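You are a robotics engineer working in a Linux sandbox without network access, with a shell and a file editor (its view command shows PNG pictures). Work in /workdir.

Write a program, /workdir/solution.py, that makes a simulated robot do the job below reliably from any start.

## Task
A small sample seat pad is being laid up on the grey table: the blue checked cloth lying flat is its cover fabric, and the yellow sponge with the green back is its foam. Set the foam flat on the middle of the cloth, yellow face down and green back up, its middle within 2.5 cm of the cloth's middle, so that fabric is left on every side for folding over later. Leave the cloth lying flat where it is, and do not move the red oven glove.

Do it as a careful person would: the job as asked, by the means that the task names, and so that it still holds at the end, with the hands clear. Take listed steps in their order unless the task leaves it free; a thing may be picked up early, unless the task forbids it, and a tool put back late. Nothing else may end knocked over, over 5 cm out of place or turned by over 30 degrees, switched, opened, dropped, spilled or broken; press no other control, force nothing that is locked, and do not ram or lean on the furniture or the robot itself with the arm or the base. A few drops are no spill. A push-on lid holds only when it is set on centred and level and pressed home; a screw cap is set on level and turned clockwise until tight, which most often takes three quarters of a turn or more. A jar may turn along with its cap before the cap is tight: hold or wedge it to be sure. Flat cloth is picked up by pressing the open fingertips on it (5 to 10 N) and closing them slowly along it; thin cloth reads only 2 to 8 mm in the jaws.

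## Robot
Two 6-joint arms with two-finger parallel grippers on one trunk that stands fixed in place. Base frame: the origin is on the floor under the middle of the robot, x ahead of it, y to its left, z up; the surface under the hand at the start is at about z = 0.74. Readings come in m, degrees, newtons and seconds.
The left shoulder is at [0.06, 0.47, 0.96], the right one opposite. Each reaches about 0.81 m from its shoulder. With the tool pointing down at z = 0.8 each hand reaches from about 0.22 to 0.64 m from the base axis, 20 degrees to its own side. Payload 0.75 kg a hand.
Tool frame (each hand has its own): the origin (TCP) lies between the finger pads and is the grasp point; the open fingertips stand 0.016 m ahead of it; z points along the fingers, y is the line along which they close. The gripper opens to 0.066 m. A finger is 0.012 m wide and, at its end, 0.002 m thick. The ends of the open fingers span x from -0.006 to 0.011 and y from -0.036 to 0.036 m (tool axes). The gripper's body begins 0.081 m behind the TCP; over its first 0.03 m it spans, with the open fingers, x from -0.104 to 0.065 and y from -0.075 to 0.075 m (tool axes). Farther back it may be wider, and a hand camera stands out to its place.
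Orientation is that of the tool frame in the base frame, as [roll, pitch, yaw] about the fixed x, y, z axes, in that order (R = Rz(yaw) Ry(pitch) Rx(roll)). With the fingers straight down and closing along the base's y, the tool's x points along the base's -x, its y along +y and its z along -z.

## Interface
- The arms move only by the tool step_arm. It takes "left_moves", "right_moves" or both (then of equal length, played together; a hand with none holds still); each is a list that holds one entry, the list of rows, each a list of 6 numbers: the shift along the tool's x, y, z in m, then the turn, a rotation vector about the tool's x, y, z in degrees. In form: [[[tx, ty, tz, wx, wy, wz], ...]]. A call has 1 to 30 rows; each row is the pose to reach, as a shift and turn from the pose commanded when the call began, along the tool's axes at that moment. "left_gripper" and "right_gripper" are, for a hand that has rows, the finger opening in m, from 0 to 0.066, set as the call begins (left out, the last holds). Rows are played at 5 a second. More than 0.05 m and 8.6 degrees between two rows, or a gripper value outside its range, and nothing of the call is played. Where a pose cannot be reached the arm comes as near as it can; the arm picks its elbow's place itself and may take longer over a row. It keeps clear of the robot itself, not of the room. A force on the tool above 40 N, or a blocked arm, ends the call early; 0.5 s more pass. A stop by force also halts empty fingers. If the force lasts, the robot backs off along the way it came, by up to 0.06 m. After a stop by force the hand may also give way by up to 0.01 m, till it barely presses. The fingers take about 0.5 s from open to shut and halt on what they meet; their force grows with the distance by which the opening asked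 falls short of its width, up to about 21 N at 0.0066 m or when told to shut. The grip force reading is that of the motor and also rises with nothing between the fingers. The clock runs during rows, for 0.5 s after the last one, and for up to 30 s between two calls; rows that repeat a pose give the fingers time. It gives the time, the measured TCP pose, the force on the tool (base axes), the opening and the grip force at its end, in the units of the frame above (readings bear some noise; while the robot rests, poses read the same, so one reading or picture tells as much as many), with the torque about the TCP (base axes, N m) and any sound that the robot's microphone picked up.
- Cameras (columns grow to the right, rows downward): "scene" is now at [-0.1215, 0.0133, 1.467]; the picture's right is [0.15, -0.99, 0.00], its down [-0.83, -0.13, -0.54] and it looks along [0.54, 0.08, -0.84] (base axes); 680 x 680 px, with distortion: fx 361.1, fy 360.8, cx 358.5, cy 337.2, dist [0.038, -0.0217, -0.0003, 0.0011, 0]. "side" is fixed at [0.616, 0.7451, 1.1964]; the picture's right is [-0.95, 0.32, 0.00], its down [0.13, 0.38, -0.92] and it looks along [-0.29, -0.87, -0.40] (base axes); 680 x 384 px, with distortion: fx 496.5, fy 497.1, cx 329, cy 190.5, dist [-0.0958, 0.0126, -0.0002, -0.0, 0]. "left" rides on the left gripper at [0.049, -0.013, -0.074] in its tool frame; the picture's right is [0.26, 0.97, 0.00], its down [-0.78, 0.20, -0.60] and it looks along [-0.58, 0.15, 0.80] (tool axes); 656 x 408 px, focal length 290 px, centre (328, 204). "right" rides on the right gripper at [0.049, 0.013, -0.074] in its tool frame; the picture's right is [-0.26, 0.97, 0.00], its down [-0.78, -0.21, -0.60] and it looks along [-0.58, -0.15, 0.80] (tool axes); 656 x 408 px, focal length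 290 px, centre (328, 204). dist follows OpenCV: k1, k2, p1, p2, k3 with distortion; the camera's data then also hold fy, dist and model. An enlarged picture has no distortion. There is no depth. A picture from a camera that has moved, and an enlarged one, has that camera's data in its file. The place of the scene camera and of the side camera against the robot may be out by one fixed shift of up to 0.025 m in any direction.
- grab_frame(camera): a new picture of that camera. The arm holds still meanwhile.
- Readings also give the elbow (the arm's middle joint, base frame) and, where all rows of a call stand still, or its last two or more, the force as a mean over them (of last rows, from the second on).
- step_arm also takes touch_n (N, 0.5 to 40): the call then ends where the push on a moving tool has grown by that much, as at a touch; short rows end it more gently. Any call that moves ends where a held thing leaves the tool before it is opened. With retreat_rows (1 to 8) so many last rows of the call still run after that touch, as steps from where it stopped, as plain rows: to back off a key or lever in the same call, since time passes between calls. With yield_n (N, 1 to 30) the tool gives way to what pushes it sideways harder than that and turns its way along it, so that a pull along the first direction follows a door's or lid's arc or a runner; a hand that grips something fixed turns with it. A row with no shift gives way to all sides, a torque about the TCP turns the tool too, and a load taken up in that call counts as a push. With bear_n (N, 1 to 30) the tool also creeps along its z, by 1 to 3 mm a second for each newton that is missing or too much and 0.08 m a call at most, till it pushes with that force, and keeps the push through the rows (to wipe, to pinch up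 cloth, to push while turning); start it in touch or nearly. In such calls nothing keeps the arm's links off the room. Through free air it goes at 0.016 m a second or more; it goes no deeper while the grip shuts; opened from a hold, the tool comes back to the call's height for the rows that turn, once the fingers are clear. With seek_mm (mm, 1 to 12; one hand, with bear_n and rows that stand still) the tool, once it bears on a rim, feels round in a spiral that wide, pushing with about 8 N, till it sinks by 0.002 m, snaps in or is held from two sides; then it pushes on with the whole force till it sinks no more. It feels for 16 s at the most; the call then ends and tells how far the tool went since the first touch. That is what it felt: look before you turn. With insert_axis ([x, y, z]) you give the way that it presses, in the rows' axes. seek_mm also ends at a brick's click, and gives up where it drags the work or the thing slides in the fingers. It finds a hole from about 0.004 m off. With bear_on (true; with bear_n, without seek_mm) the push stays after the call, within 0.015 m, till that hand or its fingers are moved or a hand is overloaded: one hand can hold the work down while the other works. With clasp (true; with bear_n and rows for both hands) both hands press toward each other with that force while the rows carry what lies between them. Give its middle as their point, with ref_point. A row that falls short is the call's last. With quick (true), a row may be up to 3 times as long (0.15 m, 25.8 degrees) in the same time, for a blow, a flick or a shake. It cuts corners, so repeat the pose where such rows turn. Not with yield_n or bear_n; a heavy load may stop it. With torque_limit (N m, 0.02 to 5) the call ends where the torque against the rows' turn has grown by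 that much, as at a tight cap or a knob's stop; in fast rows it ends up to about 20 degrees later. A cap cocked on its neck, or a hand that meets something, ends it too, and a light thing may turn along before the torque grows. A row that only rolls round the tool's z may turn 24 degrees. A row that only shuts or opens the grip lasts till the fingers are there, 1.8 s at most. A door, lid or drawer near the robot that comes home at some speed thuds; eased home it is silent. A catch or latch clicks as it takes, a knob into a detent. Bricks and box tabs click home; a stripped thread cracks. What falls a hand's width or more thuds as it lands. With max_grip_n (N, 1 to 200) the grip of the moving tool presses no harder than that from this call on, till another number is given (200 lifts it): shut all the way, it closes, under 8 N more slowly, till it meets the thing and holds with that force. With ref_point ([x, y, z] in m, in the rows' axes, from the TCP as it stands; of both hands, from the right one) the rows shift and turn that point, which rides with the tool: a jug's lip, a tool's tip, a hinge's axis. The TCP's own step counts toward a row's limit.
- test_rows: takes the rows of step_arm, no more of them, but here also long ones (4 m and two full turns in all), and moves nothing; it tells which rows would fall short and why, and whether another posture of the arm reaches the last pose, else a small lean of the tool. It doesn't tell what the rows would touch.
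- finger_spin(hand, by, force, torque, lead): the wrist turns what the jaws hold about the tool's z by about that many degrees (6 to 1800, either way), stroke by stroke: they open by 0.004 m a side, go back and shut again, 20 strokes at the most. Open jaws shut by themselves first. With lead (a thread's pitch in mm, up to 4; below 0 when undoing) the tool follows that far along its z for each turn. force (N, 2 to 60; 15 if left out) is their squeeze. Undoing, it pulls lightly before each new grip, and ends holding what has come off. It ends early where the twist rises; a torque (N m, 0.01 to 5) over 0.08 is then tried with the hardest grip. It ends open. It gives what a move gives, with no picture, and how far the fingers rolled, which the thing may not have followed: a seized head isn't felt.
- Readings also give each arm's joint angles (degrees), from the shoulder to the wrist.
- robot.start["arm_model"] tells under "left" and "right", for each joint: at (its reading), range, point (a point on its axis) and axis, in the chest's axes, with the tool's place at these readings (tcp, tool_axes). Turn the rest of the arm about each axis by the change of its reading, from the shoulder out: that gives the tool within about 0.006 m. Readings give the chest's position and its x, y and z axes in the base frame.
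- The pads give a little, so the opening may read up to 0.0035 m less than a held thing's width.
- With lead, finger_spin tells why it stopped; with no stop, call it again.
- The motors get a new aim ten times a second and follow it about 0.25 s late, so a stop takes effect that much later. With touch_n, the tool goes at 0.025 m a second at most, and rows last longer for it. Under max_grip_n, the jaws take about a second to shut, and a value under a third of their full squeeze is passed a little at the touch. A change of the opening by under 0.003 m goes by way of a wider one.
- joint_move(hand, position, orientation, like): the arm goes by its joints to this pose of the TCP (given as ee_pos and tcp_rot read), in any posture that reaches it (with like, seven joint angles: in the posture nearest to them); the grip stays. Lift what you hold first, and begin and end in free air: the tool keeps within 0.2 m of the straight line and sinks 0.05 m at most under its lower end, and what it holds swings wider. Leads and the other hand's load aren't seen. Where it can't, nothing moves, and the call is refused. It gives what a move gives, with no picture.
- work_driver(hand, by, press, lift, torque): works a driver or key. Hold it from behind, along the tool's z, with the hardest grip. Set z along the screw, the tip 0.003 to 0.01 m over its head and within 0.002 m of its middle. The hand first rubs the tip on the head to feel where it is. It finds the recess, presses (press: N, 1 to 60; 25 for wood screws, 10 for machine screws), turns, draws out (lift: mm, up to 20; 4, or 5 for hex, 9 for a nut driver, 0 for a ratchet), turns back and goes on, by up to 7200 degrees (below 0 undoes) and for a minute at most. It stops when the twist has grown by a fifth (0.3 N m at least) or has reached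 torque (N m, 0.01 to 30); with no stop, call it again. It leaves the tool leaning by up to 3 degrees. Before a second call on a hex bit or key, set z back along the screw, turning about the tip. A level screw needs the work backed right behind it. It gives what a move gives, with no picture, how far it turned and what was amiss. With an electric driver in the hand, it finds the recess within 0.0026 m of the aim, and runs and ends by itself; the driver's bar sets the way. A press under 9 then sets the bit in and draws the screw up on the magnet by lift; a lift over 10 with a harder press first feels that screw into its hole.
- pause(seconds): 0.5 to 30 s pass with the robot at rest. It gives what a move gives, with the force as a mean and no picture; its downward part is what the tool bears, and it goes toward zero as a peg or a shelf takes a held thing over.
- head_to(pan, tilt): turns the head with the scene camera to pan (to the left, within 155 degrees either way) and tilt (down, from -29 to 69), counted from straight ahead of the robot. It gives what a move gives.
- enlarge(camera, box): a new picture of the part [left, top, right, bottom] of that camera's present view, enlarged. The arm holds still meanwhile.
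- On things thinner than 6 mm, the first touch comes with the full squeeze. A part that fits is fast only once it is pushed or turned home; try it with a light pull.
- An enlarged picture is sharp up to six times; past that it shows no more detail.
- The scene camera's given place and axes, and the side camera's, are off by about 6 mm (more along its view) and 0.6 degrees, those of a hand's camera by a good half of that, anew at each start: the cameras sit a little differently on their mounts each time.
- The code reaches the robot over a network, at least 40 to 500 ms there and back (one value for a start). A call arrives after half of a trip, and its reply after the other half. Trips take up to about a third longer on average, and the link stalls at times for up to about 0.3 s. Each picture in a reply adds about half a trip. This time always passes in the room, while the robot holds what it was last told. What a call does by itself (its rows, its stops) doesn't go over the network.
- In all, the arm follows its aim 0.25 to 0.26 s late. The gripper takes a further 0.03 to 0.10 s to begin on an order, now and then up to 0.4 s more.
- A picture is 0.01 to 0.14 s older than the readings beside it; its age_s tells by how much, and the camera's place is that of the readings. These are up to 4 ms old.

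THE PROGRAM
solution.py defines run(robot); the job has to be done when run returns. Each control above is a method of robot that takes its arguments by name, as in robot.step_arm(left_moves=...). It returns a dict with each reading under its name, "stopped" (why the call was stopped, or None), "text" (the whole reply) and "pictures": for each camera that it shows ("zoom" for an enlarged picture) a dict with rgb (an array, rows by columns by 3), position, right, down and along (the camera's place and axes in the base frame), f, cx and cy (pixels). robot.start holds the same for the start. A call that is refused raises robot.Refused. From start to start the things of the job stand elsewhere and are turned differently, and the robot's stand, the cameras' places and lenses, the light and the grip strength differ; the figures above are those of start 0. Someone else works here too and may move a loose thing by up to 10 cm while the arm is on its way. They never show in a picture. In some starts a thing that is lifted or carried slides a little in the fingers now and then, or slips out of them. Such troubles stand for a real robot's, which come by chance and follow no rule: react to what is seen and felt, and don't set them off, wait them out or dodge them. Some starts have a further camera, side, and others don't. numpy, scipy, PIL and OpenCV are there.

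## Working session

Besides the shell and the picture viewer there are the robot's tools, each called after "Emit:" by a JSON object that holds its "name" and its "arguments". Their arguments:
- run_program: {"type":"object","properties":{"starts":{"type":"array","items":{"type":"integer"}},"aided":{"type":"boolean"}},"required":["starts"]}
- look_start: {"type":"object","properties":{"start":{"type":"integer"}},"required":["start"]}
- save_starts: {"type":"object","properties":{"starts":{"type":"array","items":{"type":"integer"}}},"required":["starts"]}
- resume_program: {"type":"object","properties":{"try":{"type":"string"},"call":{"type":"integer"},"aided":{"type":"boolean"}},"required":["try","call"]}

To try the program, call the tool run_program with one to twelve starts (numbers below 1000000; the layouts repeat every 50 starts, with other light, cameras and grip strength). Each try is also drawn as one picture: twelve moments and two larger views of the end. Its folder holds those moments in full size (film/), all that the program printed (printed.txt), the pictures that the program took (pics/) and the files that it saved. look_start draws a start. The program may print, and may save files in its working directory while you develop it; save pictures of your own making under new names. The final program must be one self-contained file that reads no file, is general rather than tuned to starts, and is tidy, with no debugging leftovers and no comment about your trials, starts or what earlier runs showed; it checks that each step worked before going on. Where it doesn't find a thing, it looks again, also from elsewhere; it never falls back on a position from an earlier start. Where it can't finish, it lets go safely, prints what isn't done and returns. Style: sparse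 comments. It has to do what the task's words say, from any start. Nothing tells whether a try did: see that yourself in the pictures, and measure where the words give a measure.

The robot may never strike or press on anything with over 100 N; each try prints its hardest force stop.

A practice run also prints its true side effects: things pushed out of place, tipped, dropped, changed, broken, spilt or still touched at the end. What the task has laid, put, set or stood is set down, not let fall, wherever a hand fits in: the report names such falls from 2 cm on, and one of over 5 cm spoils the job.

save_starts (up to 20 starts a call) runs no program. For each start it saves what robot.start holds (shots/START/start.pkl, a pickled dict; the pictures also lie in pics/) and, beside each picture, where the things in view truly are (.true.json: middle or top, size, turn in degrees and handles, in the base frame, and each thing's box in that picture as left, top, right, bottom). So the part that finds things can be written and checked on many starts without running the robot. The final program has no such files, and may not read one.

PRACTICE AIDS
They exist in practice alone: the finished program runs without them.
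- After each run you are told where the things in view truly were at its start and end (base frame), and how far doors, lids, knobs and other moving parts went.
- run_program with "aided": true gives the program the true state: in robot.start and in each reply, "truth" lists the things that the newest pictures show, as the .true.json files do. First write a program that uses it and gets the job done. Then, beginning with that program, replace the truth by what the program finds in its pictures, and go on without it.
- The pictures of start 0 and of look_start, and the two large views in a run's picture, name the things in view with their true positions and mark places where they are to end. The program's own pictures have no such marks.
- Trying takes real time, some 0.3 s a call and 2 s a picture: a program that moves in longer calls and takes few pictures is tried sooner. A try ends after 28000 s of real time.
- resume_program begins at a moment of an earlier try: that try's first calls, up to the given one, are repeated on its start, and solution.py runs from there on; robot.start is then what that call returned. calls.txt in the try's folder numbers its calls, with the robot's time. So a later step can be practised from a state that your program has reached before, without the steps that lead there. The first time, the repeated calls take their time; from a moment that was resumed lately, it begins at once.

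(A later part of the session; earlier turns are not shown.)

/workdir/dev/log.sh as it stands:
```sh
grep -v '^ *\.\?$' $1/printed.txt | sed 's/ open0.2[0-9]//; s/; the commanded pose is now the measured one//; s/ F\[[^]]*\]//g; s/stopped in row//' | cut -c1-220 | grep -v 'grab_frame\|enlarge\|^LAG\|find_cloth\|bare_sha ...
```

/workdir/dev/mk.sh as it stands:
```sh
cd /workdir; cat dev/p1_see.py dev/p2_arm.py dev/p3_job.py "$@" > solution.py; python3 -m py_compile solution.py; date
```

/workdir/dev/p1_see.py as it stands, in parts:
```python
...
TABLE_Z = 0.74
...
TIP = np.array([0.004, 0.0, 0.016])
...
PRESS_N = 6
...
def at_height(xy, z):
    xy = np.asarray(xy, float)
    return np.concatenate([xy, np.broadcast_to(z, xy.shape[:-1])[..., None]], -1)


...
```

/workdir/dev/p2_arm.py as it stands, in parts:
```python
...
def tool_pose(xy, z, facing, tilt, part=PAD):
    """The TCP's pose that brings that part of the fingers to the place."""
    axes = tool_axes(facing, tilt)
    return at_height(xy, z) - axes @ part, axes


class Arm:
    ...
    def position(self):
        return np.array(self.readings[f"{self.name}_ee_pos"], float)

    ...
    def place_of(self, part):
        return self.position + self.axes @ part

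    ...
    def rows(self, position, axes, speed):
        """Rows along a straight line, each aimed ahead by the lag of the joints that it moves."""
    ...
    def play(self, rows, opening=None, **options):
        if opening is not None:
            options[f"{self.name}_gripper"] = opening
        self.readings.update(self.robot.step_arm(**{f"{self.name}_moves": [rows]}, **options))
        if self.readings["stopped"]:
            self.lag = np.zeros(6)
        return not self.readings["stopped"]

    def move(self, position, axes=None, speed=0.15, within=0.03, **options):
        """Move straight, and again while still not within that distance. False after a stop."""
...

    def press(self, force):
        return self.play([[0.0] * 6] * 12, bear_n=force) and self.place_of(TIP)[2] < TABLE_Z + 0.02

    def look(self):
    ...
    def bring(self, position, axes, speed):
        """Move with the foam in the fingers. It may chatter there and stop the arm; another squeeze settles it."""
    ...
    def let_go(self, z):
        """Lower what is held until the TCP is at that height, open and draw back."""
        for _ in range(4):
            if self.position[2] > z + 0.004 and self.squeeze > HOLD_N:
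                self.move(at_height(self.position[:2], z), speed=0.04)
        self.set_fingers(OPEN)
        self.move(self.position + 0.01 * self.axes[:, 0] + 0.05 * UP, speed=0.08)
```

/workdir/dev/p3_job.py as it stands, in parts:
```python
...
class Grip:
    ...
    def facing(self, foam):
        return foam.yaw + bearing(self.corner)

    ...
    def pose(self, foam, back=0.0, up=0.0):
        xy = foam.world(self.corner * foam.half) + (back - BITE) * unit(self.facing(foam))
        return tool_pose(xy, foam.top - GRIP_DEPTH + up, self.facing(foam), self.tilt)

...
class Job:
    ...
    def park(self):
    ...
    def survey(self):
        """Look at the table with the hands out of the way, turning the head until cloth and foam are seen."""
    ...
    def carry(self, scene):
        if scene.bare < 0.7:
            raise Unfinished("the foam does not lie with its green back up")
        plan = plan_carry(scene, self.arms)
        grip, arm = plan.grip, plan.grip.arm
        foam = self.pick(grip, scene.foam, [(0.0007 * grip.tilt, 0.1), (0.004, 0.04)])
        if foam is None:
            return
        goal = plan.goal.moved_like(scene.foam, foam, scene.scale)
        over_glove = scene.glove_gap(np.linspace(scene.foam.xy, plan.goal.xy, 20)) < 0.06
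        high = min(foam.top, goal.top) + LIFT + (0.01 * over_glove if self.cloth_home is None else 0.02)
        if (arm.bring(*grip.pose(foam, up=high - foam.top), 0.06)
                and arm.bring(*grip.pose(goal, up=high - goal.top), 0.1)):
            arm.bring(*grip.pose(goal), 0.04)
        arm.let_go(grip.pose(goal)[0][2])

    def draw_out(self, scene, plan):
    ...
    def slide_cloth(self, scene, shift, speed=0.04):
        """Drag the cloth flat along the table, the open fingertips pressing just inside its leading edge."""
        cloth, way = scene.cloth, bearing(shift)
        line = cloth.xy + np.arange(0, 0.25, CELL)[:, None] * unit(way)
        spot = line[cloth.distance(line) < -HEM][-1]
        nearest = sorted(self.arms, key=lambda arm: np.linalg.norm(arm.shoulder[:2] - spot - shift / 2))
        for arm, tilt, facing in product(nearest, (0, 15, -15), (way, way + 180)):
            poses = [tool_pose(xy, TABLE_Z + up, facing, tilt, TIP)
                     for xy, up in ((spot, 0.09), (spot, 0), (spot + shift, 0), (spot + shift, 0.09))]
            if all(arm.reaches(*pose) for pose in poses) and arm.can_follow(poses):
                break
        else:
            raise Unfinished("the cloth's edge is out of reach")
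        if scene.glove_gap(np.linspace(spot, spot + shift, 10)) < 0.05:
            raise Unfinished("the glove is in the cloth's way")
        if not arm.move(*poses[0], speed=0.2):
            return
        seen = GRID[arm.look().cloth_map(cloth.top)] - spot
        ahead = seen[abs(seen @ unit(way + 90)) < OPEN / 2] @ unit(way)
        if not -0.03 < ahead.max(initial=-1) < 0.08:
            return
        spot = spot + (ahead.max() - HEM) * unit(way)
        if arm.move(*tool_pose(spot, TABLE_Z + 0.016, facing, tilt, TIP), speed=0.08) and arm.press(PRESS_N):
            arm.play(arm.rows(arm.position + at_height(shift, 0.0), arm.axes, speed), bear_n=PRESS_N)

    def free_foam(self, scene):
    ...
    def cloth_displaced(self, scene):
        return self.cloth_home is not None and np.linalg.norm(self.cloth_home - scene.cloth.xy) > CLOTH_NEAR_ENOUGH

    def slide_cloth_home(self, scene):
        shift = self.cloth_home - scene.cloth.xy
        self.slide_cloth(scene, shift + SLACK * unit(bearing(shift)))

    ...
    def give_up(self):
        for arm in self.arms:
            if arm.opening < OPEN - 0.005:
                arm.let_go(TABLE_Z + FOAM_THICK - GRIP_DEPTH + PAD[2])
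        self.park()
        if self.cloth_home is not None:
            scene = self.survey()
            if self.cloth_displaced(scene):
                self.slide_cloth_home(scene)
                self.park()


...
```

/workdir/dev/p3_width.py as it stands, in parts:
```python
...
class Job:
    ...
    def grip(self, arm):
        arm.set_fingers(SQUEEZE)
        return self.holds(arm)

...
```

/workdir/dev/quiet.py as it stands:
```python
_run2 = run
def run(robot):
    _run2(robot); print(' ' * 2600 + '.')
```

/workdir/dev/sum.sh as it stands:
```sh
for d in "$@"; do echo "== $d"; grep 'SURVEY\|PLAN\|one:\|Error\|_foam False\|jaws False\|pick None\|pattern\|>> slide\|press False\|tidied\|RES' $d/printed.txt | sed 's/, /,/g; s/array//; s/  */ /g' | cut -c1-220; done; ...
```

```bash
cd /workdir && python3 - <<'E'
import re
p='dev/p3_job.py'; s=open(p).read()
old='''        if (arm.bring(*grip.pose(foam, up=high - foam.top), 0.06)
                and arm.bring(*grip.pose(goal, up=high - goal.top), 0.1)):
            arm.bring(*grip.pose(goal), 0.04)
        arm.let_go(grip.pose(goal)[0][2])
'''
new='''        if not (arm.bring(*grip.pose(foam, up=high - foam.top), 0.06)
                and arm.bring(*grip.pose(goal, up=high - goal.top), 0.1)
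                and arm.bring(*grip.pose(goal), 0.04)):
            arm.missed.append(grip.facing(foam))
        arm.let_go(grip.pose(goal)[0][2])
'''
assert old in s; s=s.replace(old,new)
old='''        if arm.move(*tool_pose(spot, TABLE_Z + 0.016, facing, tilt, TIP), speed=0.08) and arm.press(PRESS_N):
            arm.play(arm.rows(arm.position + at_height(shift, 0.0), arm.axes, speed), bear_n=PRESS_N)
'''
new='''        if arm.move(*tool_pose(spot, TABLE_Z + 0.016, facing, tilt, TIP), speed=0.08) and arm.press():
            arm.drag(shift, speed)
'''
assert old in s; s=s.replace(old,new)
old='''        if self.cloth_home is not None:
            scene = self.survey()
            if self.cloth_displaced(scene):
                self.slide_cloth_home(scene)
                self.park()
'''
new='''        for _ in range(0 if self.cloth_home is None else 3):
            scene = self.survey()
            if not self.cloth_displaced(scene):
                return
            self.slide_cloth_home(scene)
            self.park()
'''
assert old in s; s=s.replace(old,new)
open(p,'w').write(s)
p='dev/p2_arm.py'; s=open(p).read()
old='''    def press(self, force):
        return self.play([[0.0] * 6] * 12, bear_n=force) and self.place_of(TIP)[2] < TABLE_Z + 0.02
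'''
new='''    def press(self):
        return self.play([[0.0] * 6] * 12, bear_n=PRESS_N) and self.place_of(TIP)[2] < TABLE_Z + 0.02

    def drag(self, shift, speed):
        """Slide the pressing fingertips along the table, and on again if friction leaves them short."""
        end, axes = self.position[:2] + shift, self.axes
        for _ in range(3):
            if not self.play(self.rows(at_height(end, self.position[2]), axes, speed), bear_n=PRESS_N):
                return
            if np.linalg.norm(end - self.position[:2]) < 0.012:
                return
'''
assert old in s; s=s.replace(old,new)
open(p,'w').write(s)
E
sh dev/mk.sh dev/spy.py dev/spy2.py dev/quiet.py
```

```text
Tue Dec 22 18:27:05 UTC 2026
```

Emit:
{"name": "run_program", "arguments": {"starts": [252,256,257,260,275,278,296,264,268,282]}}

```text
start 252: the program ran to its end; ended at 135 s after 107 calls; force stops 0; side effects: tea towel was pushed out of place; picture: runs/026_start252/film.png
truly, at the start (base frame, m): sponge middle [0.298, 0.003, 0.756]; staff table top [0.48, -0.125, 0.74], turned 90.0 degrees; tea towel middle [0.418, -0.051, 0.751], its own corners [[0.585, -0.16, 0.741], [0.583, -0.156, 0.743], [0.577, -0.158, 0.744], [0.572, -0.157, 0.746]], 25% lying open; oven glove middle [0.618, 0.064, 0.754], turned 90.0 degrees
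truly, at the end (base frame, m): sponge middle [0.408, -0.112, 0.76]; staff table top [0.48, -0.125, 0.74], turned 90.0 degrees; tea towel middle [0.405, -0.113, 0.743], its own corners [[0.588, -0.195, 0.741], [0.586, -0.192, 0.743], [0.58, -0.193, 0.744], [0.575, -0.193, 0.746]], 26% lying open
                                                                                                                                                                                                                                                                                                                                                                                                                                                                                                                                                                                                                                                                                                                                                                                                                                                                                                                                                                                                                                                                                                                                                                                                                                                                                                                                                                                                                                                                                                                                                                                                                                                                                                                                                                                                                                                                                                                                                                                                                                                                                                                                                                                    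                                                                                                                                                                                                                                                                                                                                                                                                              .

start 256: the program ran to its end; ended at 78 s after 68 calls; force stops 2, the hardest at 40 N; side effects: none; picture: runs/026_start256/film.png
truly, at the start (base frame, m): sponge middle [0.326, 0.012, 0.756]; staff table top [0.43, -0.175, 0.74], turned 90.0 degrees; tea towel middle [0.369, -0.099, 0.748], its own corners [[0.535, -0.212, 0.741], [0.533, -0.208, 0.743], [0.527, -0.209, 0.744], [0.522, -0.209, 0.746]], 25% lying open; oven glove middle [0.568, 0.126, 0.754], turned 90.0 degrees
truly, at the end (base frame, m): sponge middle [0.375, -0.094, 0.76]; staff table top [0.43, -0.175, 0.74], turned 90.0 degrees; tea towel middle [0.369, -0.099, 0.743], its own corners [[0.535, -0.212, 0.741], [0.533, -0.208, 0.743], [0.527, -0.209, 0.744], [0.522, -0.209, 0.746]], 26% lying open; oven glove middle [0.568, 0.126, 0.754], turned 90.0 degrees
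                                                                                                                                                                                                                                                                                                                                                                                                                                                                                                                                                                                                                                                                                                                                                                                                                                                                                                                                                                                                                                                                                                                                                                                                                                                                                                                                                                                                                                                                                                                                                                                                                                                                                                                                                                                                                                                                                                                                                                                                                                                                                                                                                                                                                                                                                                                                                                                                                                                                                                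                                                                                                  .

start 257: the program ran to its end; ended at 61 s after 54 calls; force stops 0; side effects: none; picture: runs/026_start257/film.png
truly, at the start (base frame, m): sponge middle [0.313, 0.003, 0.756]; staff table top [0.48, -0.175, 0.74], turned 90.0 degrees; tea towel middle [0.418, -0.1, 0.748], its own corners [[0.584, -0.212, 0.741], [0.583, -0.208, 0.743], [0.577, -0.21, 0.744], [0.572, -0.209, 0.746]], 25% lying open; oven glove middle [0.618, 0.097, 0.754], turned 90.0 degrees
truly, at the end (base frame, m): sponge middle [0.427, -0.095, 0.76]; staff table top [0.48, -0.175, 0.74], turned 90.0 degrees; tea towel middle [0.418, -0.099, 0.743], its own corners [[0.585, -0.211, 0.741], [0.583, -0.207, 0.743], [0.577, -0.209, 0.744], [0.572, -0.208, 0.746]], 27% lying open
                                                                                                                                                                                                                                                                                                                                                                                                                                                                                                                                                                                                                                                                                                                                                                                                                                                                                                                                                                                                                                                                                                                                                                                                                                                                                                                                                                                                                                                                                                                                                        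                                                                                                                                                                                                                                                                                                                                                                                                                                                                                                                                                                                                                                                                                                                                                                                                                                                                                                                                                                                                                                          .

start 260: the program ran to its end; ended at 89 s after 73 calls; force stops 0; side effects: none; picture: runs/026_start260/film.png
truly, at the start (base frame, m): sponge middle [0.404, -0.01, 0.756]; staff table top [0.43, -0.175, 0.74], turned 90.0 degrees; tea towel middle [0.371, -0.099, 0.749], its own corners [[0.538, -0.208, 0.741], [0.536, -0.204, 0.743], [0.53, -0.205, 0.744], [0.525, -0.205, 0.746]], 25% lying open; oven glove middle [0.568, 0.059, 0.754], turned 90.0 degrees
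truly, at the end (base frame, m): sponge middle [0.373, -0.088, 0.76]; staff table top [0.43, -0.175, 0.74], turned 90.0 degrees; tea towel middle [0.372, -0.095, 0.744], its own corners [[0.54, -0.203, 0.741], [0.539, -0.2, 0.743], [0.532, -0.201, 0.744], [0.528, -0.201, 0.746]], 25% lying open
                                                                                                                                                                                                                                                                                                                                                                                                                                                                                                                                                                                                                                                                                                                                                                                                                                                                                                                                                                                                                                                                                                                                                                                                                                                                                                                                                                                                                                                                                                                                                                                                                                                                                                                                                                                                                                                                                                                                                                                                                                                                                                                                                                                      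                                                                                                                                                                                                                                                                                                                                                                                                            .

start 275: the program ran to its end; ended at 86 s after 85 calls; force stops 0; side effects: none; picture: runs/026_start275/film.png
truly, at the start (base frame, m): staff table top [0.428, 0.18, 0.74], turned 135.0 degrees; tea towel middle [0.332, 0.192, 0.752], its own corners [[0.526, 0.23, 0.741], [0.521, 0.232, 0.743], [0.517, 0.226, 0.744], [0.514, 0.223, 0.746]], 25% lying open; oven glove middle [0.356, 0.448, 0.754], turned 135.0 degrees
truly, at the end (base frame, m): sponge middle [0.331, 0.193, 0.76]; staff table top [0.428, 0.18, 0.74], turned 135.0 degrees; oven glove middle [0.356, 0.448, 0.754], turned 135.0 degrees; tea towel middle [0.338, 0.188, 0.743], its own corners [[0.535, 0.227, 0.741], [0.531, 0.228, 0.743], [0.528, 0.222, 0.744], [0.524, 0.219, 0.746]], 26% lying open
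                                                                                                                                                                                                                                                                                                                                                                                                                                                                                                                                                                                                                                                                                                                                                                                                                                                                                                                                                                                                                                                                                                                                                                                                                                                                                                                                                                                                                                                                                                                                                                                                                                                                                                                                                                                                                                                                                                                                                                                                                                                                                                                                                                                                                                                                                                                                                                                                                                                                                                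                                                                                                  .

start 278: the program ran to its end; ended at 84 s after 71 calls; force stops 0; side effects: none; picture: runs/026_start278/film.png
truly, at the start (base frame, m): sponge middle [0.446, 0.0, 0.756]; staff table top [0.48, -0.175, 0.74], turned 90.0 degrees; oven glove middle [0.618, 0.057, 0.754], turned 90.0 degrees; tea towel middle [0.421, -0.099, 0.749], its own corners [[0.588, -0.208, 0.741], [0.586, -0.204, 0.743], [0.58, -0.206, 0.744], [0.575, -0.205, 0.746]], 25% lying open
truly, at the end (base frame, m): sponge middle [0.432, -0.093, 0.76]; staff table top [0.48, -0.175, 0.74], turned 90.0 degrees; tea towel middle [0.418, -0.096, 0.743], its own corners [[0.573, -0.225, 0.741], [0.571, -0.221, 0.743], [0.565, -0.222, 0.744], [0.56, -0.221, 0.746]], 26% lying open
                                                                                                                                                                                                                                                                                                                                                                                                                                                                                                                                                                                                                                                                                                                                                                                                                                                                                                                                                                                                                                                                                                                                                                                                                                                                                                                                                                                                                                                                                                                                                         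                                                                                                                                                                                                                                                                                                                                                                                                                                                                                                                                                                                                                                                                                                                                                                                                                                                                                                                                                                                                                                         .

start 296: the program ran to its end; ended at 88 s after 75 calls; force stops 0; side effects: none; picture: runs/026_start296/film.png
truly, at the start (base frame, m): sponge middle [0.395, -0.017, 0.756]; staff table top [0.48, -0.175, 0.74], turned 90.0 degrees; tea towel middle [0.419, -0.099, 0.751], its own corners [[0.585, -0.206, 0.741], [0.583, -0.201, 0.743], [0.577, -0.203, 0.744], [0.572, -0.203, 0.746]], 24% lying open; oven glove middle [0.618, 0.007, 0.754], turned 90.0 degrees
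truly, at the end (base frame, m): sponge middle [0.42, -0.089, 0.76]; staff table top [0.48, -0.175, 0.74], turned 90.0 degrees; tea towel middle [0.407, -0.094, 0.744], its own corners [[0.553, -0.231, 0.741], [0.552, -0.228, 0.743], [0.545, -0.228, 0.744], [0.54, -0.228, 0.746]], 25% lying open
                                                                                                                                                                                                                                                                                                                                                                                                                                                                                                                                                                                                                                                                                                                                                                                                                                                                                                                                                                                                                                                                                                                                                                                                                                                                                                                                                                                                                                                                                                                                                                                                                                                                                                                                                                                                                                                                                                                                                                                                                                                                                                                                                                                     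                                                                                                                                                                                                                                                                                                                                                                                                             .

start 264: the program ran to its end; ended at 29 s after 30 calls; force stops 0; side effects: none; picture: runs/026_start264/film.png
truly, at the start (base frame, m): sponge middle [0.314, 0.132, 0.76]; staff table top [0.53, -0.075, 0.74], turned 90.0 degrees; tea towel middle [0.466, 0.002, 0.748], its own corners [[0.633, -0.106, 0.741], [0.631, -0.102, 0.746], [0.625, -0.105, 0.751], [0.62, -0.105, 0.752]], 26% lying open; oven glove middle [0.668, 0.088, 0.754], turned 90.0 degrees
truly, at the end (base frame, m): sponge middle [0.32, 0.137, 0.757]; staff table top [0.53, -0.075, 0.74], turned 90.0 degrees
                                                                                                                                                                                                                                                                                                                                                                                                                                                                                                                                                                                                                                                                                                                                                                                                                                                                                                                                                                                                                                                                                                                                                                                                                                                                                                                                                                                                                         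                                                                                                                                                                                                                                                                                                                                                                                                                                                                                                                                                                                                                                                                                                                                                                                                                                                                                                                                                                                                                                                                                                                                                                         .

start 268: the program ran to its end; ended at 122 s after 90 calls; force stops 0; side effects: none; picture: runs/026_start268/film.png
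truly, at the start (base frame, m): staff table top [0.48, -0.175, 0.74], turned 90.0 degrees; tea towel middle [0.416, -0.103, 0.753], its own corners [[0.58, -0.214, 0.741], [0.578, -0.209, 0.743], [0.572, -0.211, 0.745], [0.567, -0.211, 0.747]], 24% lying open; oven glove middle [0.618, -0.003, 0.754], turned 90.0 degrees
truly, at the end (base frame, m): staff table top [0.48, -0.175, 0.74], turned 90.0 degrees; tea towel middle [0.409, -0.104, 0.751], its own corners [[0.562, -0.217, 0.741], [0.561, -0.213, 0.745], [0.555, -0.215, 0.745], [0.551, -0.213, 0.747]], 23% lying open
                                                                                                                                                                                                                                                                                                                                                                                                                                                                                                                                                                                                                                                                                                                                                                                                                                                                                                                                                                                                                                                                                                                                                                                                                                                                                                                                                                                                                                                                                                                                                                                                                                                                                                                                                                                                                                                                                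                                                                                                                                                                                                                                                                                                                                                                                                                                                                                                                                                                                                                                                                                                                  .

start 282: the program ran to its end; ended at 76 s after 69 calls; force stops 0; side effects: tea towel was pushed out of place; picture: runs/026_start282/film.png
truly, at the start (base frame, m): staff table top [0.48, -0.125, 0.74], turned 90.0 degrees; tea towel middle [0.415, -0.052, 0.755], its own corners [[0.58, -0.161, 0.742], [0.578, -0.156, 0.744], [0.572, -0.158, 0.747], [0.567, -0.158, 0.748]], 24% lying open; oven glove middle [0.618, 0.042, 0.754], turned 90.0 degrees
truly, at the end (base frame, m): staff table top [0.48, -0.125, 0.74], turned 90.0 degrees; tea towel middle [0.425, -0.204, 0.752], its own corners [[0.596, -0.298, 0.741], [0.594, -0.295, 0.743], [0.588, -0.297, 0.744], [0.583, -0.298, 0.746]], 23% lying open
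                                                                                                                                                                                                                                                                                                                                                                                                                                                                                                                                                                                                                                                                                                                                                                                                                                                                                                                                                                                                                                                                                                                                                                                                                                                                                                                                                                                                                                                                                                                                                                                                                                                                                                                                                                                                                                                                                                                                                                                                                                                                                                                                                                                                                                                                                                                                                                                                                                                                                                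                                                                                                  .
```

```bash
cd /workdir && sh dev/sum.sh runs/026_*; sh dev/log.sh runs/026_start252 | tail -60
```

```text
== runs/026_start252
SURVEY cloth [ 0.4224 -0.0429] -0.7 [161. 112.] rel [-124.7 49.1] bare 0.0 true False 
>> slide_cloth (Job Scene [-0.0009 -0.0715])
SURVEY cloth [ 0.4157 -0.1009] 6.0 [155. 113.] rel [-123.9 91.4] bare 0.4 true False 
PLAN plan_draw ('left',134,15,([0.2824,0.08 ]),0,2) cpu 0.0
 = holds_foam False
 = pick None
SURVEY cloth [ 0.4142 -0.1018] 6.5 [156. 112.] rel [-120.3 92.2] bare 0.43 true False 
PLAN plan_draw ('left',40,30,([0.2837,0.0799]),0,10) cpu 0.0
 = holds_foam False
SURVEY cloth [ 0.4064 -0.1034] 9.5 [159. 112.] rel [-128.9 100.5] bare 0.6 true False 
PLAN plan_draw ('left',42,0,([0.2643,0.076 ]),0,-1) cpu 0.0
 = pattern_match 0.8873
SURVEY cloth [ 0.4022 -0.1036] 9.9 [163. 114.] rel [-140.7 176.4] bare 1.0 true False 
PLAN plan_carry ('right',-135,0,([ 0.4022,-0.1036]),10,55) cpu 0.0
SURVEY cloth [ 0.4021 -0.1038] 9.9 [163. 114.] rel [-0.1 -0.1] bare 1.0 true False 
>> slide_cloth (Job Scene [0.0222 0.0666])
Not done: the cloth's edge is out of reach.
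SURVEY cloth [ 0.4022 -0.1037] 9.9 [162. 114.] rel [-0. -0.1] bare 1.0 true False 
>> slide_cloth (Job Scene [0.0221 0.0666])
Not tidied up: the cloth's edge is out of reach.
== runs/026_start256
SURVEY cloth [ 0.3457 -0.1033] -0.6 [165. 113.] rel [-42.9 103.8] bare 0.47 true False 
PLAN plan_draw ('left',45,30,([0.3037,0.0905]),0,5) cpu 0.0
 = pattern_match 0.9836
SURVEY cloth [ 0.3458 -0.1039] -0.3 [165. 113.] rel [-43.4 186.6] bare 1.0 true False 
PLAN plan_carry ('right',-136,0,([ 0.3458,-0.1039]),0,47) cpu 0.0
 = pick None
SURVEY cloth [ 0.3458 -0.1039] -0.3 [165. 113.] rel [-43.3 186.6] bare 1.0 true False 
PLAN plan_carry ('right',-136,0,([ 0.3458,-0.1039]),0,47) cpu 0.0
SURVEY cloth [ 0.3451 -0.1039] -0.3 [165. 113.] rel [2.3 0.1] bare 1.0 true False 
Done: the foam lies on the middle of the cloth.
== runs/026_start257
SURVEY cloth [ 0.4002 -0.1014] 0.2 [160. 112.] rel [-110.8 97.3] bare 0.38 true False 
PLAN plan_draw ('left',46,30,([0.2891,0.0909]),0,10) cpu 0.0
 = pattern_match 0.9881
SURVEY cloth [ 0.3967 -0.1002] 0.5 [163. 113.] rel [-111.3 189.4] bare 1.0 true False 
PLAN plan_carry ('right',-137,0,([ 0.3967,-0.1002]),2,51) cpu 0.0
SURVEY cloth [ 0.3966 -0.1 ] 0.5 [163. 113.] rel [ 2.6 -0. ] bare 1.0 true False 
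Done: the foam lies on the middle of the cloth.
== runs/026_start260
SURVEY cloth [ 0.359 -0.1154] 0.1 [165. 112.] rel [31.1 81.7] bare 0.2 true False 
>> slide_cloth (Job Scene [ 0.0001 -0.0373])
SURVEY cloth [ 0.3577 -0.1449] 1.4 [165. 113.] rel [ 38.1 104.2] bare 0.47 true False 
PLAN plan_draw ('left',125,15,([0.3935,0.0542]),0,1) cpu 0.0
 = pattern_match 0.9851
SURVEY cloth [ 0.3578 -0.1449] 1.4 [165. 113.] rel [ 34.8 194.2] bare 1.0 true False 
PLAN plan_carry ('right',-148,15,([ 0.3578,-0.1449]),15,66) cpu 0.0
SURVEY cloth [ 0.3582 -0.1453] 1.9 [165. 113.] rel [1.2 5.5] bare 1.0 true False 
>> slide_cloth (Job Scene [0.001 0.0359])
SURVEY cloth [ 0.3627 -0.1122] 0.6 [165. 111.] rel [-4.7 2.1] bare 1.0 true False 
Done: the foam lies on the middle of the cloth.
== runs/026_start264
SURVEY cloth [0.4758 0.0182] 0.8 [164. 113.] rel [-153.4 123.3] bare 0.79 true False 
PLAN plan_draw ('left',136,0,([0.3215,0.2115]),0,-3) cpu 0.0
 = pattern_match 0.2909
Not done: the foam is caught in the cloth.
SURVEY cloth [0.4719 0.0266] -3.2 [166. 112.] rel [-145. 119.4] bare 0.78 true False 
== runs/026_start268
SURVEY cloth [ 0.4168 -0.0997] 0.7 [159. 112.] rel None bare 0.0 true False 
>> slide_cloth (Job Scene [ 0.0011 -0.09 ])
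SURVEY cloth [ 0.4267 -0.1793] -0.8 [151. 112.] rel None bare 0.0 true False 
>> slide_cloth (Job Scene [-0.0013 -0.09 ])
SURVEY cloth [ 0.4254 -0.2618] 2.0 [150. 114.] rel None bare 0.0 true False 
Not done: the foam was not found.
SURVEY cloth [ 0.4258 -0.2618] 2.0 [150. 114.] rel None bare 0.0 true False 
>> slide_cloth (Job Scene [-0.0093 0.1681])
SURVEY cloth [ 0.4053 -0.0996] -0.2 [155. 112.] rel None bare 0.0 true False 
== runs/026_start275
SURVEY cloth [0.315 0.1993] 45.2 [160. 110.] rel None bare 0.0 true False 
>> slide_cloth (Job Scene [ 0.0638 -0.0635])
SURVEY cloth [0.3708 0.1345] 47.4 [156. 115.] rel [-96.7 88.6] bare 0.86 true False 
PLAN plan_draw ('left',-177,0,([0.2703,0.313 ]),0,-1) cpu 0.0
 = pattern_match 0.9774
SURVEY cloth [0.3706 0.1348] 47.3 [156. 115.] rel [-92.8 178.9] bare 1.0 true False 
PLAN plan_carry ('left',86,0,([0.3706,0.1348]),6,49) cpu 0.0
SURVEY cloth [0.3734 0.1348] 46.9 [160. 114.] rel [-5.6 -0.5] bare 1.0 true False 
>> slide_cloth (Job Scene [-0.0624 0.069 ])
SURVEY cloth [0.3198 0.1954] 45.3 [161. 114.] rel [-7.1 -1.3] bare 1.0 true False 
Done: the foam lies on the middle of the cloth.
== runs/026_start278
SURVEY cloth [ 0.414 -0.0828] -0.5 [163. 112.] rel [20. 92.6] bare 0.33 true False 
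PLAN plan_draw None cpu 0.0
>> slide_cloth (Job Scene [-0.0002 -0.03 ])
SURVEY cloth [ 0.4156 -0.1028] 0.7 [161. 114.] rel [ 18. 112.1] bare 0.58 true False 
PLAN plan_draw ('left',136,0,([0.4326,0.0893]),0,-1) cpu 0.0
 = pattern_match 0.9728
SURVEY cloth [ 0.4154 -0.1029] 0.8 [161. 114.] rel [ 17.4 186.3] bare 1.0 true False 
PLAN plan_carry ('right',-138,30,([ 0.4154,-0.1029]),-86,118) cpu 0.0
SURVEY cloth [ 0.4145 -0.1026] 0.8 [162. 114.] rel [ 8.2 -3.2] bare 1.0 true False 
>> slide_cloth (Job Scene [-0.0007 0.0258])
SURVEY cloth [ 0.4112 -0.0813] -6.1 [165. 113.] rel [5.9 2.1] bare 1.0 true False 
Done: the foam lies on the middle of the cloth.
== runs/026_start282
SURVEY cloth [ 0.4153 -0.0501] 0.9 [162. 112.] rel None bare 0.0 true False 
>> slide_cloth (Job Scene [ 0.0014 -0.09 ])
SURVEY cloth [ 0.404 -0.123] 7.4 [157. 115.] rel None bare 0.0 true False 
>> slide_cloth (Job Scene [ 0.0116 -0.0892])
SURVEY cloth [ 0.4164 -0.2029] 7.7 [156. 116.] rel None bare 0.0 true False 
Not done: the foam was not found.
SURVEY cloth [ 0.4162 -0.203 ] 7.7 [156. 116.] rel None bare 0.0 true False 
>> slide_cloth (Job Scene [-0.0009 0.1589])
Not tidied up: the cloth's edge is out of reach.
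== runs/026_start296
SURVEY cloth [ 0.4216 -0.1105] -0.3 [161. 112.] rel [-31.6 75.8] bare 0.13 true False 
>> slide_cloth (Job Scene [-0.0002 -0.0436])
SURVEY cloth [ 0.4215 -0.1467] 0.2 [160. 115.] rel [-33.2 107.2] bare 0.53 true False 
PLAN plan_draw ('left',138,15,([0.3881,0.0505]),0,6) cpu 0.0
 = pattern_match 0.9820
SURVEY cloth [ 0.4209 -0.1462] 0.7 [160. 115.] rel [-27.9 191.1] bare 1.0 true False 
PLAN plan_carry ('right',-145,15,([ 0.4209,-0.1462]),10,68) cpu 0.0
SURVEY cloth [ 0.4176 -0.1482] 1.8 [163. 114.] rel [4.4 5.3] bare 1.0 true False 
>> slide_cloth (Job Scene [0.0046 0.0436])
SURVEY cloth [ 0.4107 -0.1074] -9.8 [162. 112.] rel [2.5 5.1] bare 1.0 true False 
Done: the foam lies on the middle of the cloth.
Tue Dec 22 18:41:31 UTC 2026
     move err mm [-0.8 -0.2 -2.1]
  = sees_foam_in_jaws True
  = holds_foam True
  = pattern_match 0.8873
  #75 t92.7 l n9 p[0.2878,0.1127,0.7674] r[-177.6,1.5,41.7] w0.0186 g5.3 
     move err mm [-0.4  0.5 -0.2]
  = sees_foam_in_jaws True
  = holds_foam True
  #78 t96.0 l n3 p[0.2881,0.1124,0.7675] r[-177.9,1.6,41.7] w0.0659 g0.1 
  #79 t97.8 l n5 p[0.295,0.1208,0.816] r[-177.4,1.8,41.3] w0.0659 g0.0 
     move err mm [-0.6  1.8 -1.5]
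  = draw_out None
  #80 t99.1 l n3 p[0.2959,0.1207,0.8594] r[-177.7,1.6,41.5] w0.0659 g0.1 
     move err mm [ 0.9 -0.1 -0.6]
  #81 t102.1 l n11 p[0.3286,0.3795,0.9824] r[-177.2,-0.7,109.7] w0.0659 g0.0 
SURVEY cloth [ 0.4022 -0.1036] 9.9 [163. 114.] rel [-140.7  176.4] bare 1.0 true False 
>> carry (Job Scene)
  #84 test_rows every row is in reach 
PLAN plan_carry ('right', -135, 0, array([ 0.4022, -0.1036]), 10, 55) cpu 0.0
>> pick (Job Grip <[0.2615 0.0728] yaw90.1 top0.7720> list)
  #85 t107.5 r n13 p[0.2484,0.0382,0.8552] r[-179.4,-1.2,-135.0] w0.0663 g0.0 
     move err mm [  2.9  -3.3 -10.8]
  = fit_foam (<[0.2659 0.0602] yaw89.8 top0.7743> rv[ 1.6 -1.2  0. ])
  #87 t109.8 r n5 p[0.2477,0.0299,0.808] r[-179.5,-0.9,-135.0] w0.0663 g0.1 
     move err mm [ 0.8  3.7 -0.3]
  = fit_foam (<[0.2648 0.0612] yaw89.6 top0.7748> rv[ 2.2 -0.8  0. ])
  #89 t112.1 r n5 p[0.249,0.0307,0.7701] r[-179.9,-1.2,-135.6] w0.0663 g0.1 
     move err mm [0.4 0.6 1.3]
  = sees_foam_in_jaws True
  #91 t114.3 r n3 p[0.249,0.031,0.7697] r[-180.0,-1.2,-135.7] w0.0199 g7.5  3 (right hand): the held thing left the tool
  #92 t115.7 r n3 p[0.2495,0.0308,0.7697] r[-179.9,-1.1,-135.7] w0.0191 g7.9 
  = sees_foam_in_jaws True
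  = holds_foam True
  = pick <[0.2648 0.0612] yaw89.6 top0.7748>
  #94 t118.0 r n6 p[0.2479,0.0275,0.82] r[-179.2,-2.4,-135.7] w0.019 g7.6 
     move err mm [-0.7 -2.6 -6.8]
  = sees_foam_in_jaws True
  = holds_foam True
  #96 t121.7 r n13 p[0.396,-0.1463,0.827] r[179.6,-0.8,-125.3] w0.019 g7.8 
     move err mm [-1.5  5.7  0.2]
  = sees_foam_in_jaws True
  = holds_foam True
  #98 t124.5 r n8 p[0.398,-0.1546,0.7785] r[-179.8,-1.4,-125.8] w0.019 g7.8 
     move err mm [ 0.5 -2.6  3.7]
  = sees_foam_in_jaws True
  = holds_foam True
  #100 t126.6 r n3 p[0.3977,-0.1564,0.7766] r[-179.6,-1.8,-125.7] w0.0659 g0.0 
  #101 t128.4 r n5 p[0.3929,-0.1611,0.826] r[179.9,-1.8,-125.8] w0.0659 g0.0 
     move err mm [ 1.   3.4 -0.6]
  = carry None
  #102 t129.7 r n3 p[0.3924,-0.1629,0.8592] r[179.9,-1.9,-125.8] w0.0659 g0.1 
     move err mm [-0.5 -1.8 -0.8]
  #103 t132.1 r n8 p[0.33,-0.3785,0.9824] r[-179.5,-0.7,-109.8] w0.0659 g0.0 
SURVEY cloth [ 0.4021 -0.1038] 9.9 [163. 114.] rel [-0.1 -0.1] bare 1.0 true False 
>> slide_cloth (Job Scene [0.0222 0.0666])
Not done: the cloth's edge is out of reach.
>> give_up (Job)
SURVEY cloth [ 0.4022 -0.1037] 9.9 [162. 114.] rel [-0.  -0.1] bare 1.0 true False 
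>> slide_cloth (Job Scene [0.0221 0.0666])
Not tidied up: the cloth's edge is out of reach.
```

```bash
cd /workdir && grep -v '^ *\.\?$' runs/026_start256/printed.txt | cut -c1-250 | grep -v 'grab_frame\|enlarge' | head -120
```

```text
  #1 t2.8 l n11 p[0.3295,0.3806,0.9802] r[-179.7,0.9,109.9] F[13.0,-5.2,2.4] w0.0659 g0.0 r n11 p[0.3273,-0.377,0.9793] r[179.6,0.4,-110.0] F[13.9,5.9,3.0] w0.0661 g0.1 
  = fit_foam (<[0.3028 0.0005] yaw90.3 top0.7720> rv[0. 0. 0.])
SURVEY cloth [ 0.3457 -0.1033] -0.6 [165. 113.] rel [-42.9 103.8] bare 0.47 true False 
  #4 test_rows every row is in reach 
PLAN plan_draw ('left', 45, 30, array([0.3037, 0.0905]), 0, 5) cpu 0.0
>> draw_out (Job Scene Plan)
>> pick (Job Grip <[0.3028 0.0005] yaw90.3 top0.7720> list)
  #5 t7.5 l n12 p[0.3546,0.0712,0.8495] r[-178.8,29.4,46.0] F[-12.6,11.5,0.7] w0.0659 g0.2 
     move err mm [-1.7  1.3 -7.7]
  = camera_shift None
  = fit_foam (<[0.3248 0.0132] yaw91.0 top0.7694> rv[0.4 0.  0. ])
  #7 t9.1 l n2 p[0.378,0.0832,0.8531] r[179.8,30.3,45.6] F[-15.2,11.4,2.1] w0.0659 g0.0 
     move err mm [ 0.5 -0.  -1.5]
  #8 t10.7 l n5 p[0.3713,0.0779,0.7932] r[-179.4,30.1,46.5] F[-4.4,4.0,5.1] w0.0659 g0.0 
     move err mm [ 0.7  1.9 -1.4]
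  = camera_shift [0.0027 0.0025 0.0001]
  = fit_foam (<[0.3255 0.0092] yaw90.2 top0.7666> rv[-1.5 -0.4  0. ])
  #10 t12.7 l n4 p[0.3659,0.0612,0.7664] r[179.8,29.7,45.1] F[-11.8,12.0,4.3] w0.0659 g0.0 
     move err mm [ 0.9 -3.1  2.6]
  = fit_foam (<[0.3229 0.0091] yaw89.2 top0.7660> rv[-1.7 -1.   0. ])
  #12 t14.7 l n5 p[0.3429,0.0431,0.7605] r[-178.7,29.4,45.2] F[-9.9,12.4,5.4] w0.0659 g0.1 
     move err mm [ 1.   0.6 -0.7]
  = sees_foam_in_jaws True
  #14 t16.6 l n3 p[0.3434,0.0419,0.7594] r[-178.7,29.4,45.3] F[0.6,0.8,2.7] w0.0199 g8.1 
  = sees_foam_in_jaws True
  = holds_foam True
  = pick <[0.3229 0.0091] yaw89.2 top0.7660>
  #17 t18.4 l n3 p[0.3402,0.0521,0.7609] r[-177.9,29.8,44.8] F[11.9,-14.0,-8.9] w0.0199 g8.4 
     move err mm [-1.8  1.6 -2.3]
  = sees_foam_in_jaws True
  = holds_foam True
  #20 t20.1 l n3 p[0.3417,0.0652,0.764] r[-178.5,29.6,44.7] F[13.0,-13.4,-7.7] w0.0198 g8.5 
     move err mm [-0.4  0.7  0.8]
  = sees_foam_in_jaws True
  = holds_foam True
  = pattern_match 0.9836
  #23 t23.4 l n10 p[0.3423,0.1323,0.7655] r[-179.1,29.7,44.7] F[12.4,-10.0,-7.6] w0.0198 g7.8 
     move err mm [-0.5 -0.2  2.3]
  = sees_foam_in_jaws True
  = holds_foam True
  #26 t24.9 l n2 p[0.3444,0.1313,0.7631] r[-179.3,29.8,44.8] F[-11.5,7.2,4.0] w0.0198 g7.9 
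     move err mm [ 2.1 -1.   1.9]
  #27 t27.2 l n3 p[0.3446,0.1312,0.7632] r[-179.4,29.8,44.8] F[-3.1,2.5,0.1] w0.0659 g0.0 
  #28 t28.7 l n4 p[0.3504,0.1369,0.8069] r[-179.2,29.6,44.6] F[-1.8,-0.4,-7.9] w0.0659 g0.1 
     move err mm [-0.4 -0.3 -1.3]
  = draw_out None
  #29 t29.9 l n3 p[0.3514,0.1371,0.8583] r[-179.2,29.7,45.0] F[-2.0,1.0,-7.0] w0.0659 g0.0 
     move err mm [ 1.   0.2 -1.7]
  #30 t33.0 l n12 p[0.3261,0.379,0.9832] r[-180.0,-0.5,109.7] F[9.7,-4.7,-0.9] w0.0659 g0.2 
  = fit_foam (<[0.3025 0.0827] yaw89.3 top0.7720> rv[0. 0. 0.])
SURVEY cloth [ 0.3458 -0.1039] -0.3 [165. 113.] rel [-43.4 186.6] bare 1.0 true False 
>> carry (Job Scene)
  #33 test_rows every row is in reach 
PLAN plan_carry ('right', -136, 0, array([ 0.3458, -0.1039]), 0, 47) cpu 0.0
>> pick (Job Grip <[0.3025 0.0827] yaw89.3 top0.7720> list)
  #34 t37.8 r n13 p[0.2928,0.0474,0.8581] r[-178.7,-0.9,-135.6] F[-11.6,-28.2,-1.7] w0.0661 g0.1 
     move err mm [ 6.7 -4.2 -7.9]
  = camera_shift [ 0.0024  0.0012 -0.0032]
  = fit_foam (<[0.3264 0.0985] yaw92.1 top0.7712> rv[2.4 2.  0. ])
  #36 t39.5 r n2 p[0.3094,0.0688,0.8638] r[-178.7,-0.2,-133.0] F[-6.2,-12.1,1.4] w0.0661 g0.0 
     move err mm [-2.2  2.1 -1.4]
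  #37 t41.2 r n5 p[0.3084,0.0617,0.8077] r[-177.9,-1.4,-133.1] F[-7.9,-16.2,-3.8] w0.0661 g0.1 stopped in row 5 (right hand): the force on the tool passed its limit at 40 N (the readings are from after the stop); the commanded pose is now the measure
     move err mm [-0.4 -2.1  2.5]
  = pick None
  = carry None
  #38 t42.5 r n3 p[0.3082,0.0633,0.8571] r[-178.0,-1.7,-133.1] F[1.1,1.9,-7.9] w0.0661 g0.0 
     move err mm [-0.2  1.6 -2.9]
  #39 t45.8 r n13 p[0.3314,-0.3783,0.9863] r[-178.2,1.2,-109.8] F[14.0,5.0,0.1] w0.0661 g0.1 
  = fit_foam (<[0.3025 0.0827] yaw89.4 top0.7720> rv[0. 0. 0.])
SURVEY cloth [ 0.3458 -0.1039] -0.3 [165. 113.] rel [-43.3 186.6] bare 1.0 true False 
>> carry (Job Scene)
  #42 test_rows every row is in reach 
PLAN plan_carry ('right', -136, 0, array([ 0.3458, -0.1039]), 0, 47) cpu 0.0
>> pick (Job Grip <[0.3025 0.0827] yaw89.4 top0.7720> list)
  #43 t50.8 r n13 p[0.287,0.0425,0.8488] r[-177.6,-1.6,-135.6] F[-12.8,-30.1,-1.2] w0.0661 g0.1 
     move err mm [  0.9  -9.1 -17.2]
  = fit_foam (<[0.3258 0.0986] yaw92.2 top0.7711> rv[2.2 2.  0. ])
  #45 t52.5 r n3 p[0.3089,0.0685,0.8673] r[-177.9,-0.1,-133.3] F[-5.6,-10.9,1.6] w0.0661 g0.2 
     move err mm [-2.1  1.7  2.2]
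  #46 t54.1 r n5 p[0.3051,0.0558,0.782] r[-176.9,-2.8,-132.9] F[8.4,20.6,-2.8] w0.0661 g0.0 
     move err mm [ -3.2  -8.  -23.1]
  = fit_foam (<[0.325  0.0968] yaw92.3 top0.7710> rv[1.7 2.6 0. ])
  #48 t55.8 r n3 p[0.3134,0.0705,0.7841] r[-177.8,1.9,-132.7] F[-0.4,-3.0,4.6] w0.0661 g0.1 
  #49 t57.2 r n4 p[0.3095,0.0665,0.7642] r[-177.5,0.1,-132.7] F[-13.8,-31.7,2.2] w0.0661 g0.0 
     move err mm [-0.8  1.6 -0.8]
  = sees_foam_in_jaws True
  #51 t59.0 r n3 p[0.3093,0.0666,0.7641] r[-177.6,0.0,-132.7] F[-3.5,-6.8,3.8] w0.0203 g7.6 
  = sees_foam_in_jaws True
  = holds_foam True
  = pick <[0.325  0.0968] yaw92.3 top0.7710>
  #53 t61.0 r n6 p[0.3102,0.0627,0.8169] r[-177.0,-0.2,-132.9] F[-1.7,-2.9,-10.0] w0.0199 g7.0 
     move err mm [-0.1 -2.2 -6.1]
  = sees_foam_in_jaws True
  = holds_foam True
  #55 t62.4 r n11 p[0.3123,0.0606,0.8269] r[-177.5,0.9,-132.3] F[-14.0,-32.2,-1.1] w0.0199 g6.4 stopped in row 3 (right hand): the force on the tool passed its limit at 40 N (the readings are from after the stop); the commanded pose is now the measur
     move err mm [-42.5 186.9   3.9]
  = sees_foam_in_jaws True
  = holds_foam True
  #57 t65.5 r n11 p[0.349,-0.1229,0.8157] r[-177.3,-1.1,-132.7] F[12.5,16.0,-5.4] w0.0199 g6.9 
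  #58 t66.6 r n2 p[0.3547,-0.127,0.8226] r[-177.3,0.1,-132.2] F[12.6,15.4,-4.8] w0.0199 g7.2 
     move err mm [-0.1 -0.7 -0.4]
  = sees_foam_in_jaws True
  = holds_foam True
  #60 t69.1 r n8 p[0.3557,-0.1269,0.7766] r[-177.5,0.7,-132.5] F[3.4,3.5,5.5] w0.0199 g7.1 
     move err mm [ 0.9 -0.6  5.6]
  = sees_foam_in_jaws True
  = holds_foam True
  #62 t70.4 r n2 p[0.3554,-0.1272,0.7706] r[-177.5,0.5,-132.5] F[1.9,1.2,5.0] w0.0199 g7.1 
     move err mm [-0.3 -0.3 -0.4]
  #63 t72.0 r n3 p[0.3555,-0.1281,0.7691] r[-177.3,0.4,-132.6] F[0.2,0.4,3.9] w0.0659 g0.0 
  #64 t73.7 r n5 p[0.3484,-0.1356,0.8176] r[-177.5,0.4,-132.7] F[11.1,14.6,-6.9] w0.0659 g0.2 
     move err mm [-0.3 -0.1 -1.5]
  = carry None
  #65 t74.9 r n3 p[0.3486,-0.1348,0.8558] r[-177.6,0.3,-132.2] F[-2.2,-1.4,-10.2] w0.0659 g0.2 
     move err mm [ 0.2  0.8 -4.2]
  #66 t77.3 r n8 p[0.3249,-0.3811,0.9867] r[-177.4,0.3,-110.5] F[9.7,4.9,-1.2] w0.0659 g0.0 
  = fit_foam (<[ 0.3519 -0.104 ] yaw91.8 top0.7720> rv[0. 0. 0.])
  = fit_foam (<[ 0.3474 -0.1038] yaw91.8 top0.7780> rv[0. 0. 0.])
SURVEY cloth [ 0.3451 -0.1039] -0.3 [165. 113.] rel [2.3 0.1] bare 1.0 true False 
Done: the foam lies on the middle of the cloth.
```

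```bash
cd /workdir && cp dev/p2_arm.py dev/p2_v26.py && cp dev/p3_job.py dev/p3_v26.py && cp dev/p1_see.py dev/p1_v26.py && python3 - <<'E'
import re,glob,numpy as np
rows=[]
for f in sorted(glob.glob('runs/01[89]_*/printed.txt')+glob.glob('runs/02[016]_*/printed.txt')):
    best=(0,'')
    zerr=0
    for l in open(f):
        m=re.findall(r' ([lr]) n\d+ p\[([^]]*)\] r\[([^]]*)\] F\[([^]]*)\]',l)
        for h,p,r,F in m:
            n=np.linalg.norm(eval(F))
            if n>best[0]: best=(n,h,p,r)
    plan=[l.strip()[:70] for l in open(f) if l.startswith('PLAN plan_carry')]
    rows.append((best,f,plan))
for b,f,p in sorted(rows,key=lambda r:-r[0][0])[:25]: print(round(b[0]),b[1:],f.split('/')[1],p[-1:] )
E
ls shots | wc -l; sed -n 1,60p dev/t6.py
```

```text
36 ('r', '0.2854,0.1507,0.8007', '-176.6,30.8,-130.2') 018_start212 ["PLAN plan_carry ('right', -135, 30, array([ 0.4223, -0.1042]), -90, 12"]
36 ('l', '0.3418,-0.1032,0.7924', '177.8,14.4,133.1') 019_start229 ["PLAN plan_carry ('left', 135, 15, array([ 0.3278, -0.1331]), 1, 80) cp"]
35 ('l', '0.3835,-0.1236,0.8104', '178.6,27.4,133.6') 020_start238 ["PLAN plan_carry ('left', -136, 30, array([ 0.4027, -0.135 ]), -89, 134"]
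35 ('r', '0.3123,0.0606,0.8269', '-177.5,0.9,-132.3') 026_start256 ["PLAN plan_carry ('right', -136, 0, array([ 0.3458, -0.1039]), 0, 47) c"]
35 ('r', '0.2918,0.0604,0.8195', '179.9,-0.6,-133.6') 021_start207 ["PLAN plan_carry ('right', -129, 0, array([ 0.3981, -0.0891]), -6, 53) "]
34 ('r', '0.3999,0.0511,0.7639', '-179.5,14.7,-92.9') 021_start232 []
33 ('r', '0.2912,0.0616,0.8661', '179.9,-0.9,-141.0') 026_start257 ["PLAN plan_carry ('right', -137, 0, array([ 0.3967, -0.1002]), 2, 51) c"]
31 ('l', '0.4506,0.0796,0.775', '-177.5,-8.8,46.3') 021_start208 []
31 ('r', '0.2923,0.0863,0.8141', '177.6,13.1,-133.9') 019_start222 ["PLAN plan_carry ('right', -135, 15, array([ 0.4448, -0.1944]), 1, 63) "]
31 ('l', '0.4414,0.0336,0.8146', '179.3,0.1,137.8') 020_start235 ["PLAN plan_carry ('left', 133, 0, array([0.4514, 0.0112]), 2, 61) cpu 0"]
30 ('l', '0.4164,0.0287,0.7622', '-179.5,16.5,43.2') 021_start210 ["PLAN plan_carry ('right', -129, 15, array([ 0.3867, -0.1128]), -7, 66)"]
30 ('r', '0.28,0.0745,0.863', '-179.8,-0.1,-135.5') 018_start205 ["PLAN plan_carry ('right', -131, 0, array([ 0.4494, -0.1094]), -4, 55) "]
30 ('l', '0.4055,0.0216,0.7635', '-177.8,16.5,55.0') 021_start246 ["PLAN plan_carry ('right', -129, 15, array([ 0.4215, -0.1204]), -6, 68)"]
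30 ('l', '0.3588,0.0015,0.8153', '178.9,-1.8,135.0') 019_start221 ["PLAN plan_carry ('left', 136, 0, array([ 0.3713, -0.0533]), 0, 60) cpu"]
29 ('l', '0.4247,0.0338,0.7648', '-179.5,1.5,132.4') 026_start278 ["PLAN plan_carry ('right', -138, 30, array([ 0.4154, -0.1029]), -86, 11"]
29 ('r', '0.2649,0.0409,0.8622', '-179.9,-1.3,-136.9') 021_start202 ["PLAN plan_carry ('right', -138, 0, array([ 0.3976, -0.0959]), 11, 55) "]
28 ('l', '0.3559,-0.0646,0.8016', '177.0,14.3,130.3') 018_start201 ["PLAN plan_carry ('left', 135, 15, array([ 0.3763, -0.1014]), 0, 80) cp"]
28 ('r', '0.5513,-0.1457,0.8087', '-178.8,13.1,-129.3') 019_start227 ["PLAN plan_carry ('right', -135, 15, array([ 0.5663, -0.0952]), 0, 78) "]
28 ('r', '0.3742,0.0463,0.8641', '-179.7,15.7,-152.4') 026_start260 ["PLAN plan_carry ('right', -148, 15, array([ 0.3578, -0.1449]), 15, 66)"]
27 ('r', '0.4103,0.0296,0.7671', '-178.7,19.7,-84.7') 021_start228 ["PLAN plan_carry ('right', -136, 30, array([ 0.4161, -0.1043]), -89, 11"]
27 ('l', '0.3425,-0.0632,0.8146', '178.3,17.4,133.2') 019_start234 ["PLAN plan_carry ('left', 135, 15, array([ 0.3777, -0.0946]), 0, 79) cp"]
27 ('r', '0.2733,0.0279,0.8132', '-179.0,-0.2,-131.0') 019_start226 ["PLAN plan_carry ('right', -130, 0, array([ 0.3653, -0.1472]), -4, 47) "]
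27 ('r', '0.3139,0.112,0.7987', '-177.4,29.1,-131.1') 020_start237 ["PLAN plan_carry ('right', -135, 30, array([ 0.4079, -0.1501]), -90, 11"]
27 ('l', '0.3497,-0.0642,0.8017', '179.3,14.9,134.0') 021_start248 ["PLAN plan_carry ('left', 135, 15, array([ 0.3366, -0.0787]), 1, 76) cp"]
26 ('r', '0.3011,0.1397,0.805', '-178.8,31.1,-131.9') 020_start243 ["PLAN plan_carry ('right', -135, 30, array([ 0.4745, -0.2076]), -89, 11"]
60
import sys,pickle,glob
sys.path.insert(0,'dev')
from p1_see import *
fs=sorted(glob.glob('runs/015_start6/c*_scene.pkl'))[:5]
ims=[]
for f in fs:
    v=View(list(pickle.load(open(f,'rb'))['pictures'].values())[0]); print(v.rgb.shape,v.lens.ravel().round(1))
    P=at_height(GRID,.746); im=np.dstack([v.sample(v.rgb[...,k],P) for k in (2,1,0)]).astype('uint8'); m=np.dstack([v.map(v.blue,.746)*255]*3).astype('uint8')
    ims.append(np.vstack([im[180:350,50:270],m[180:350,50:270]]))
cv2.imwrite('dev/o2.png',cv2.resize(np.hstack(ims),None,fx=2,fy=2))
```

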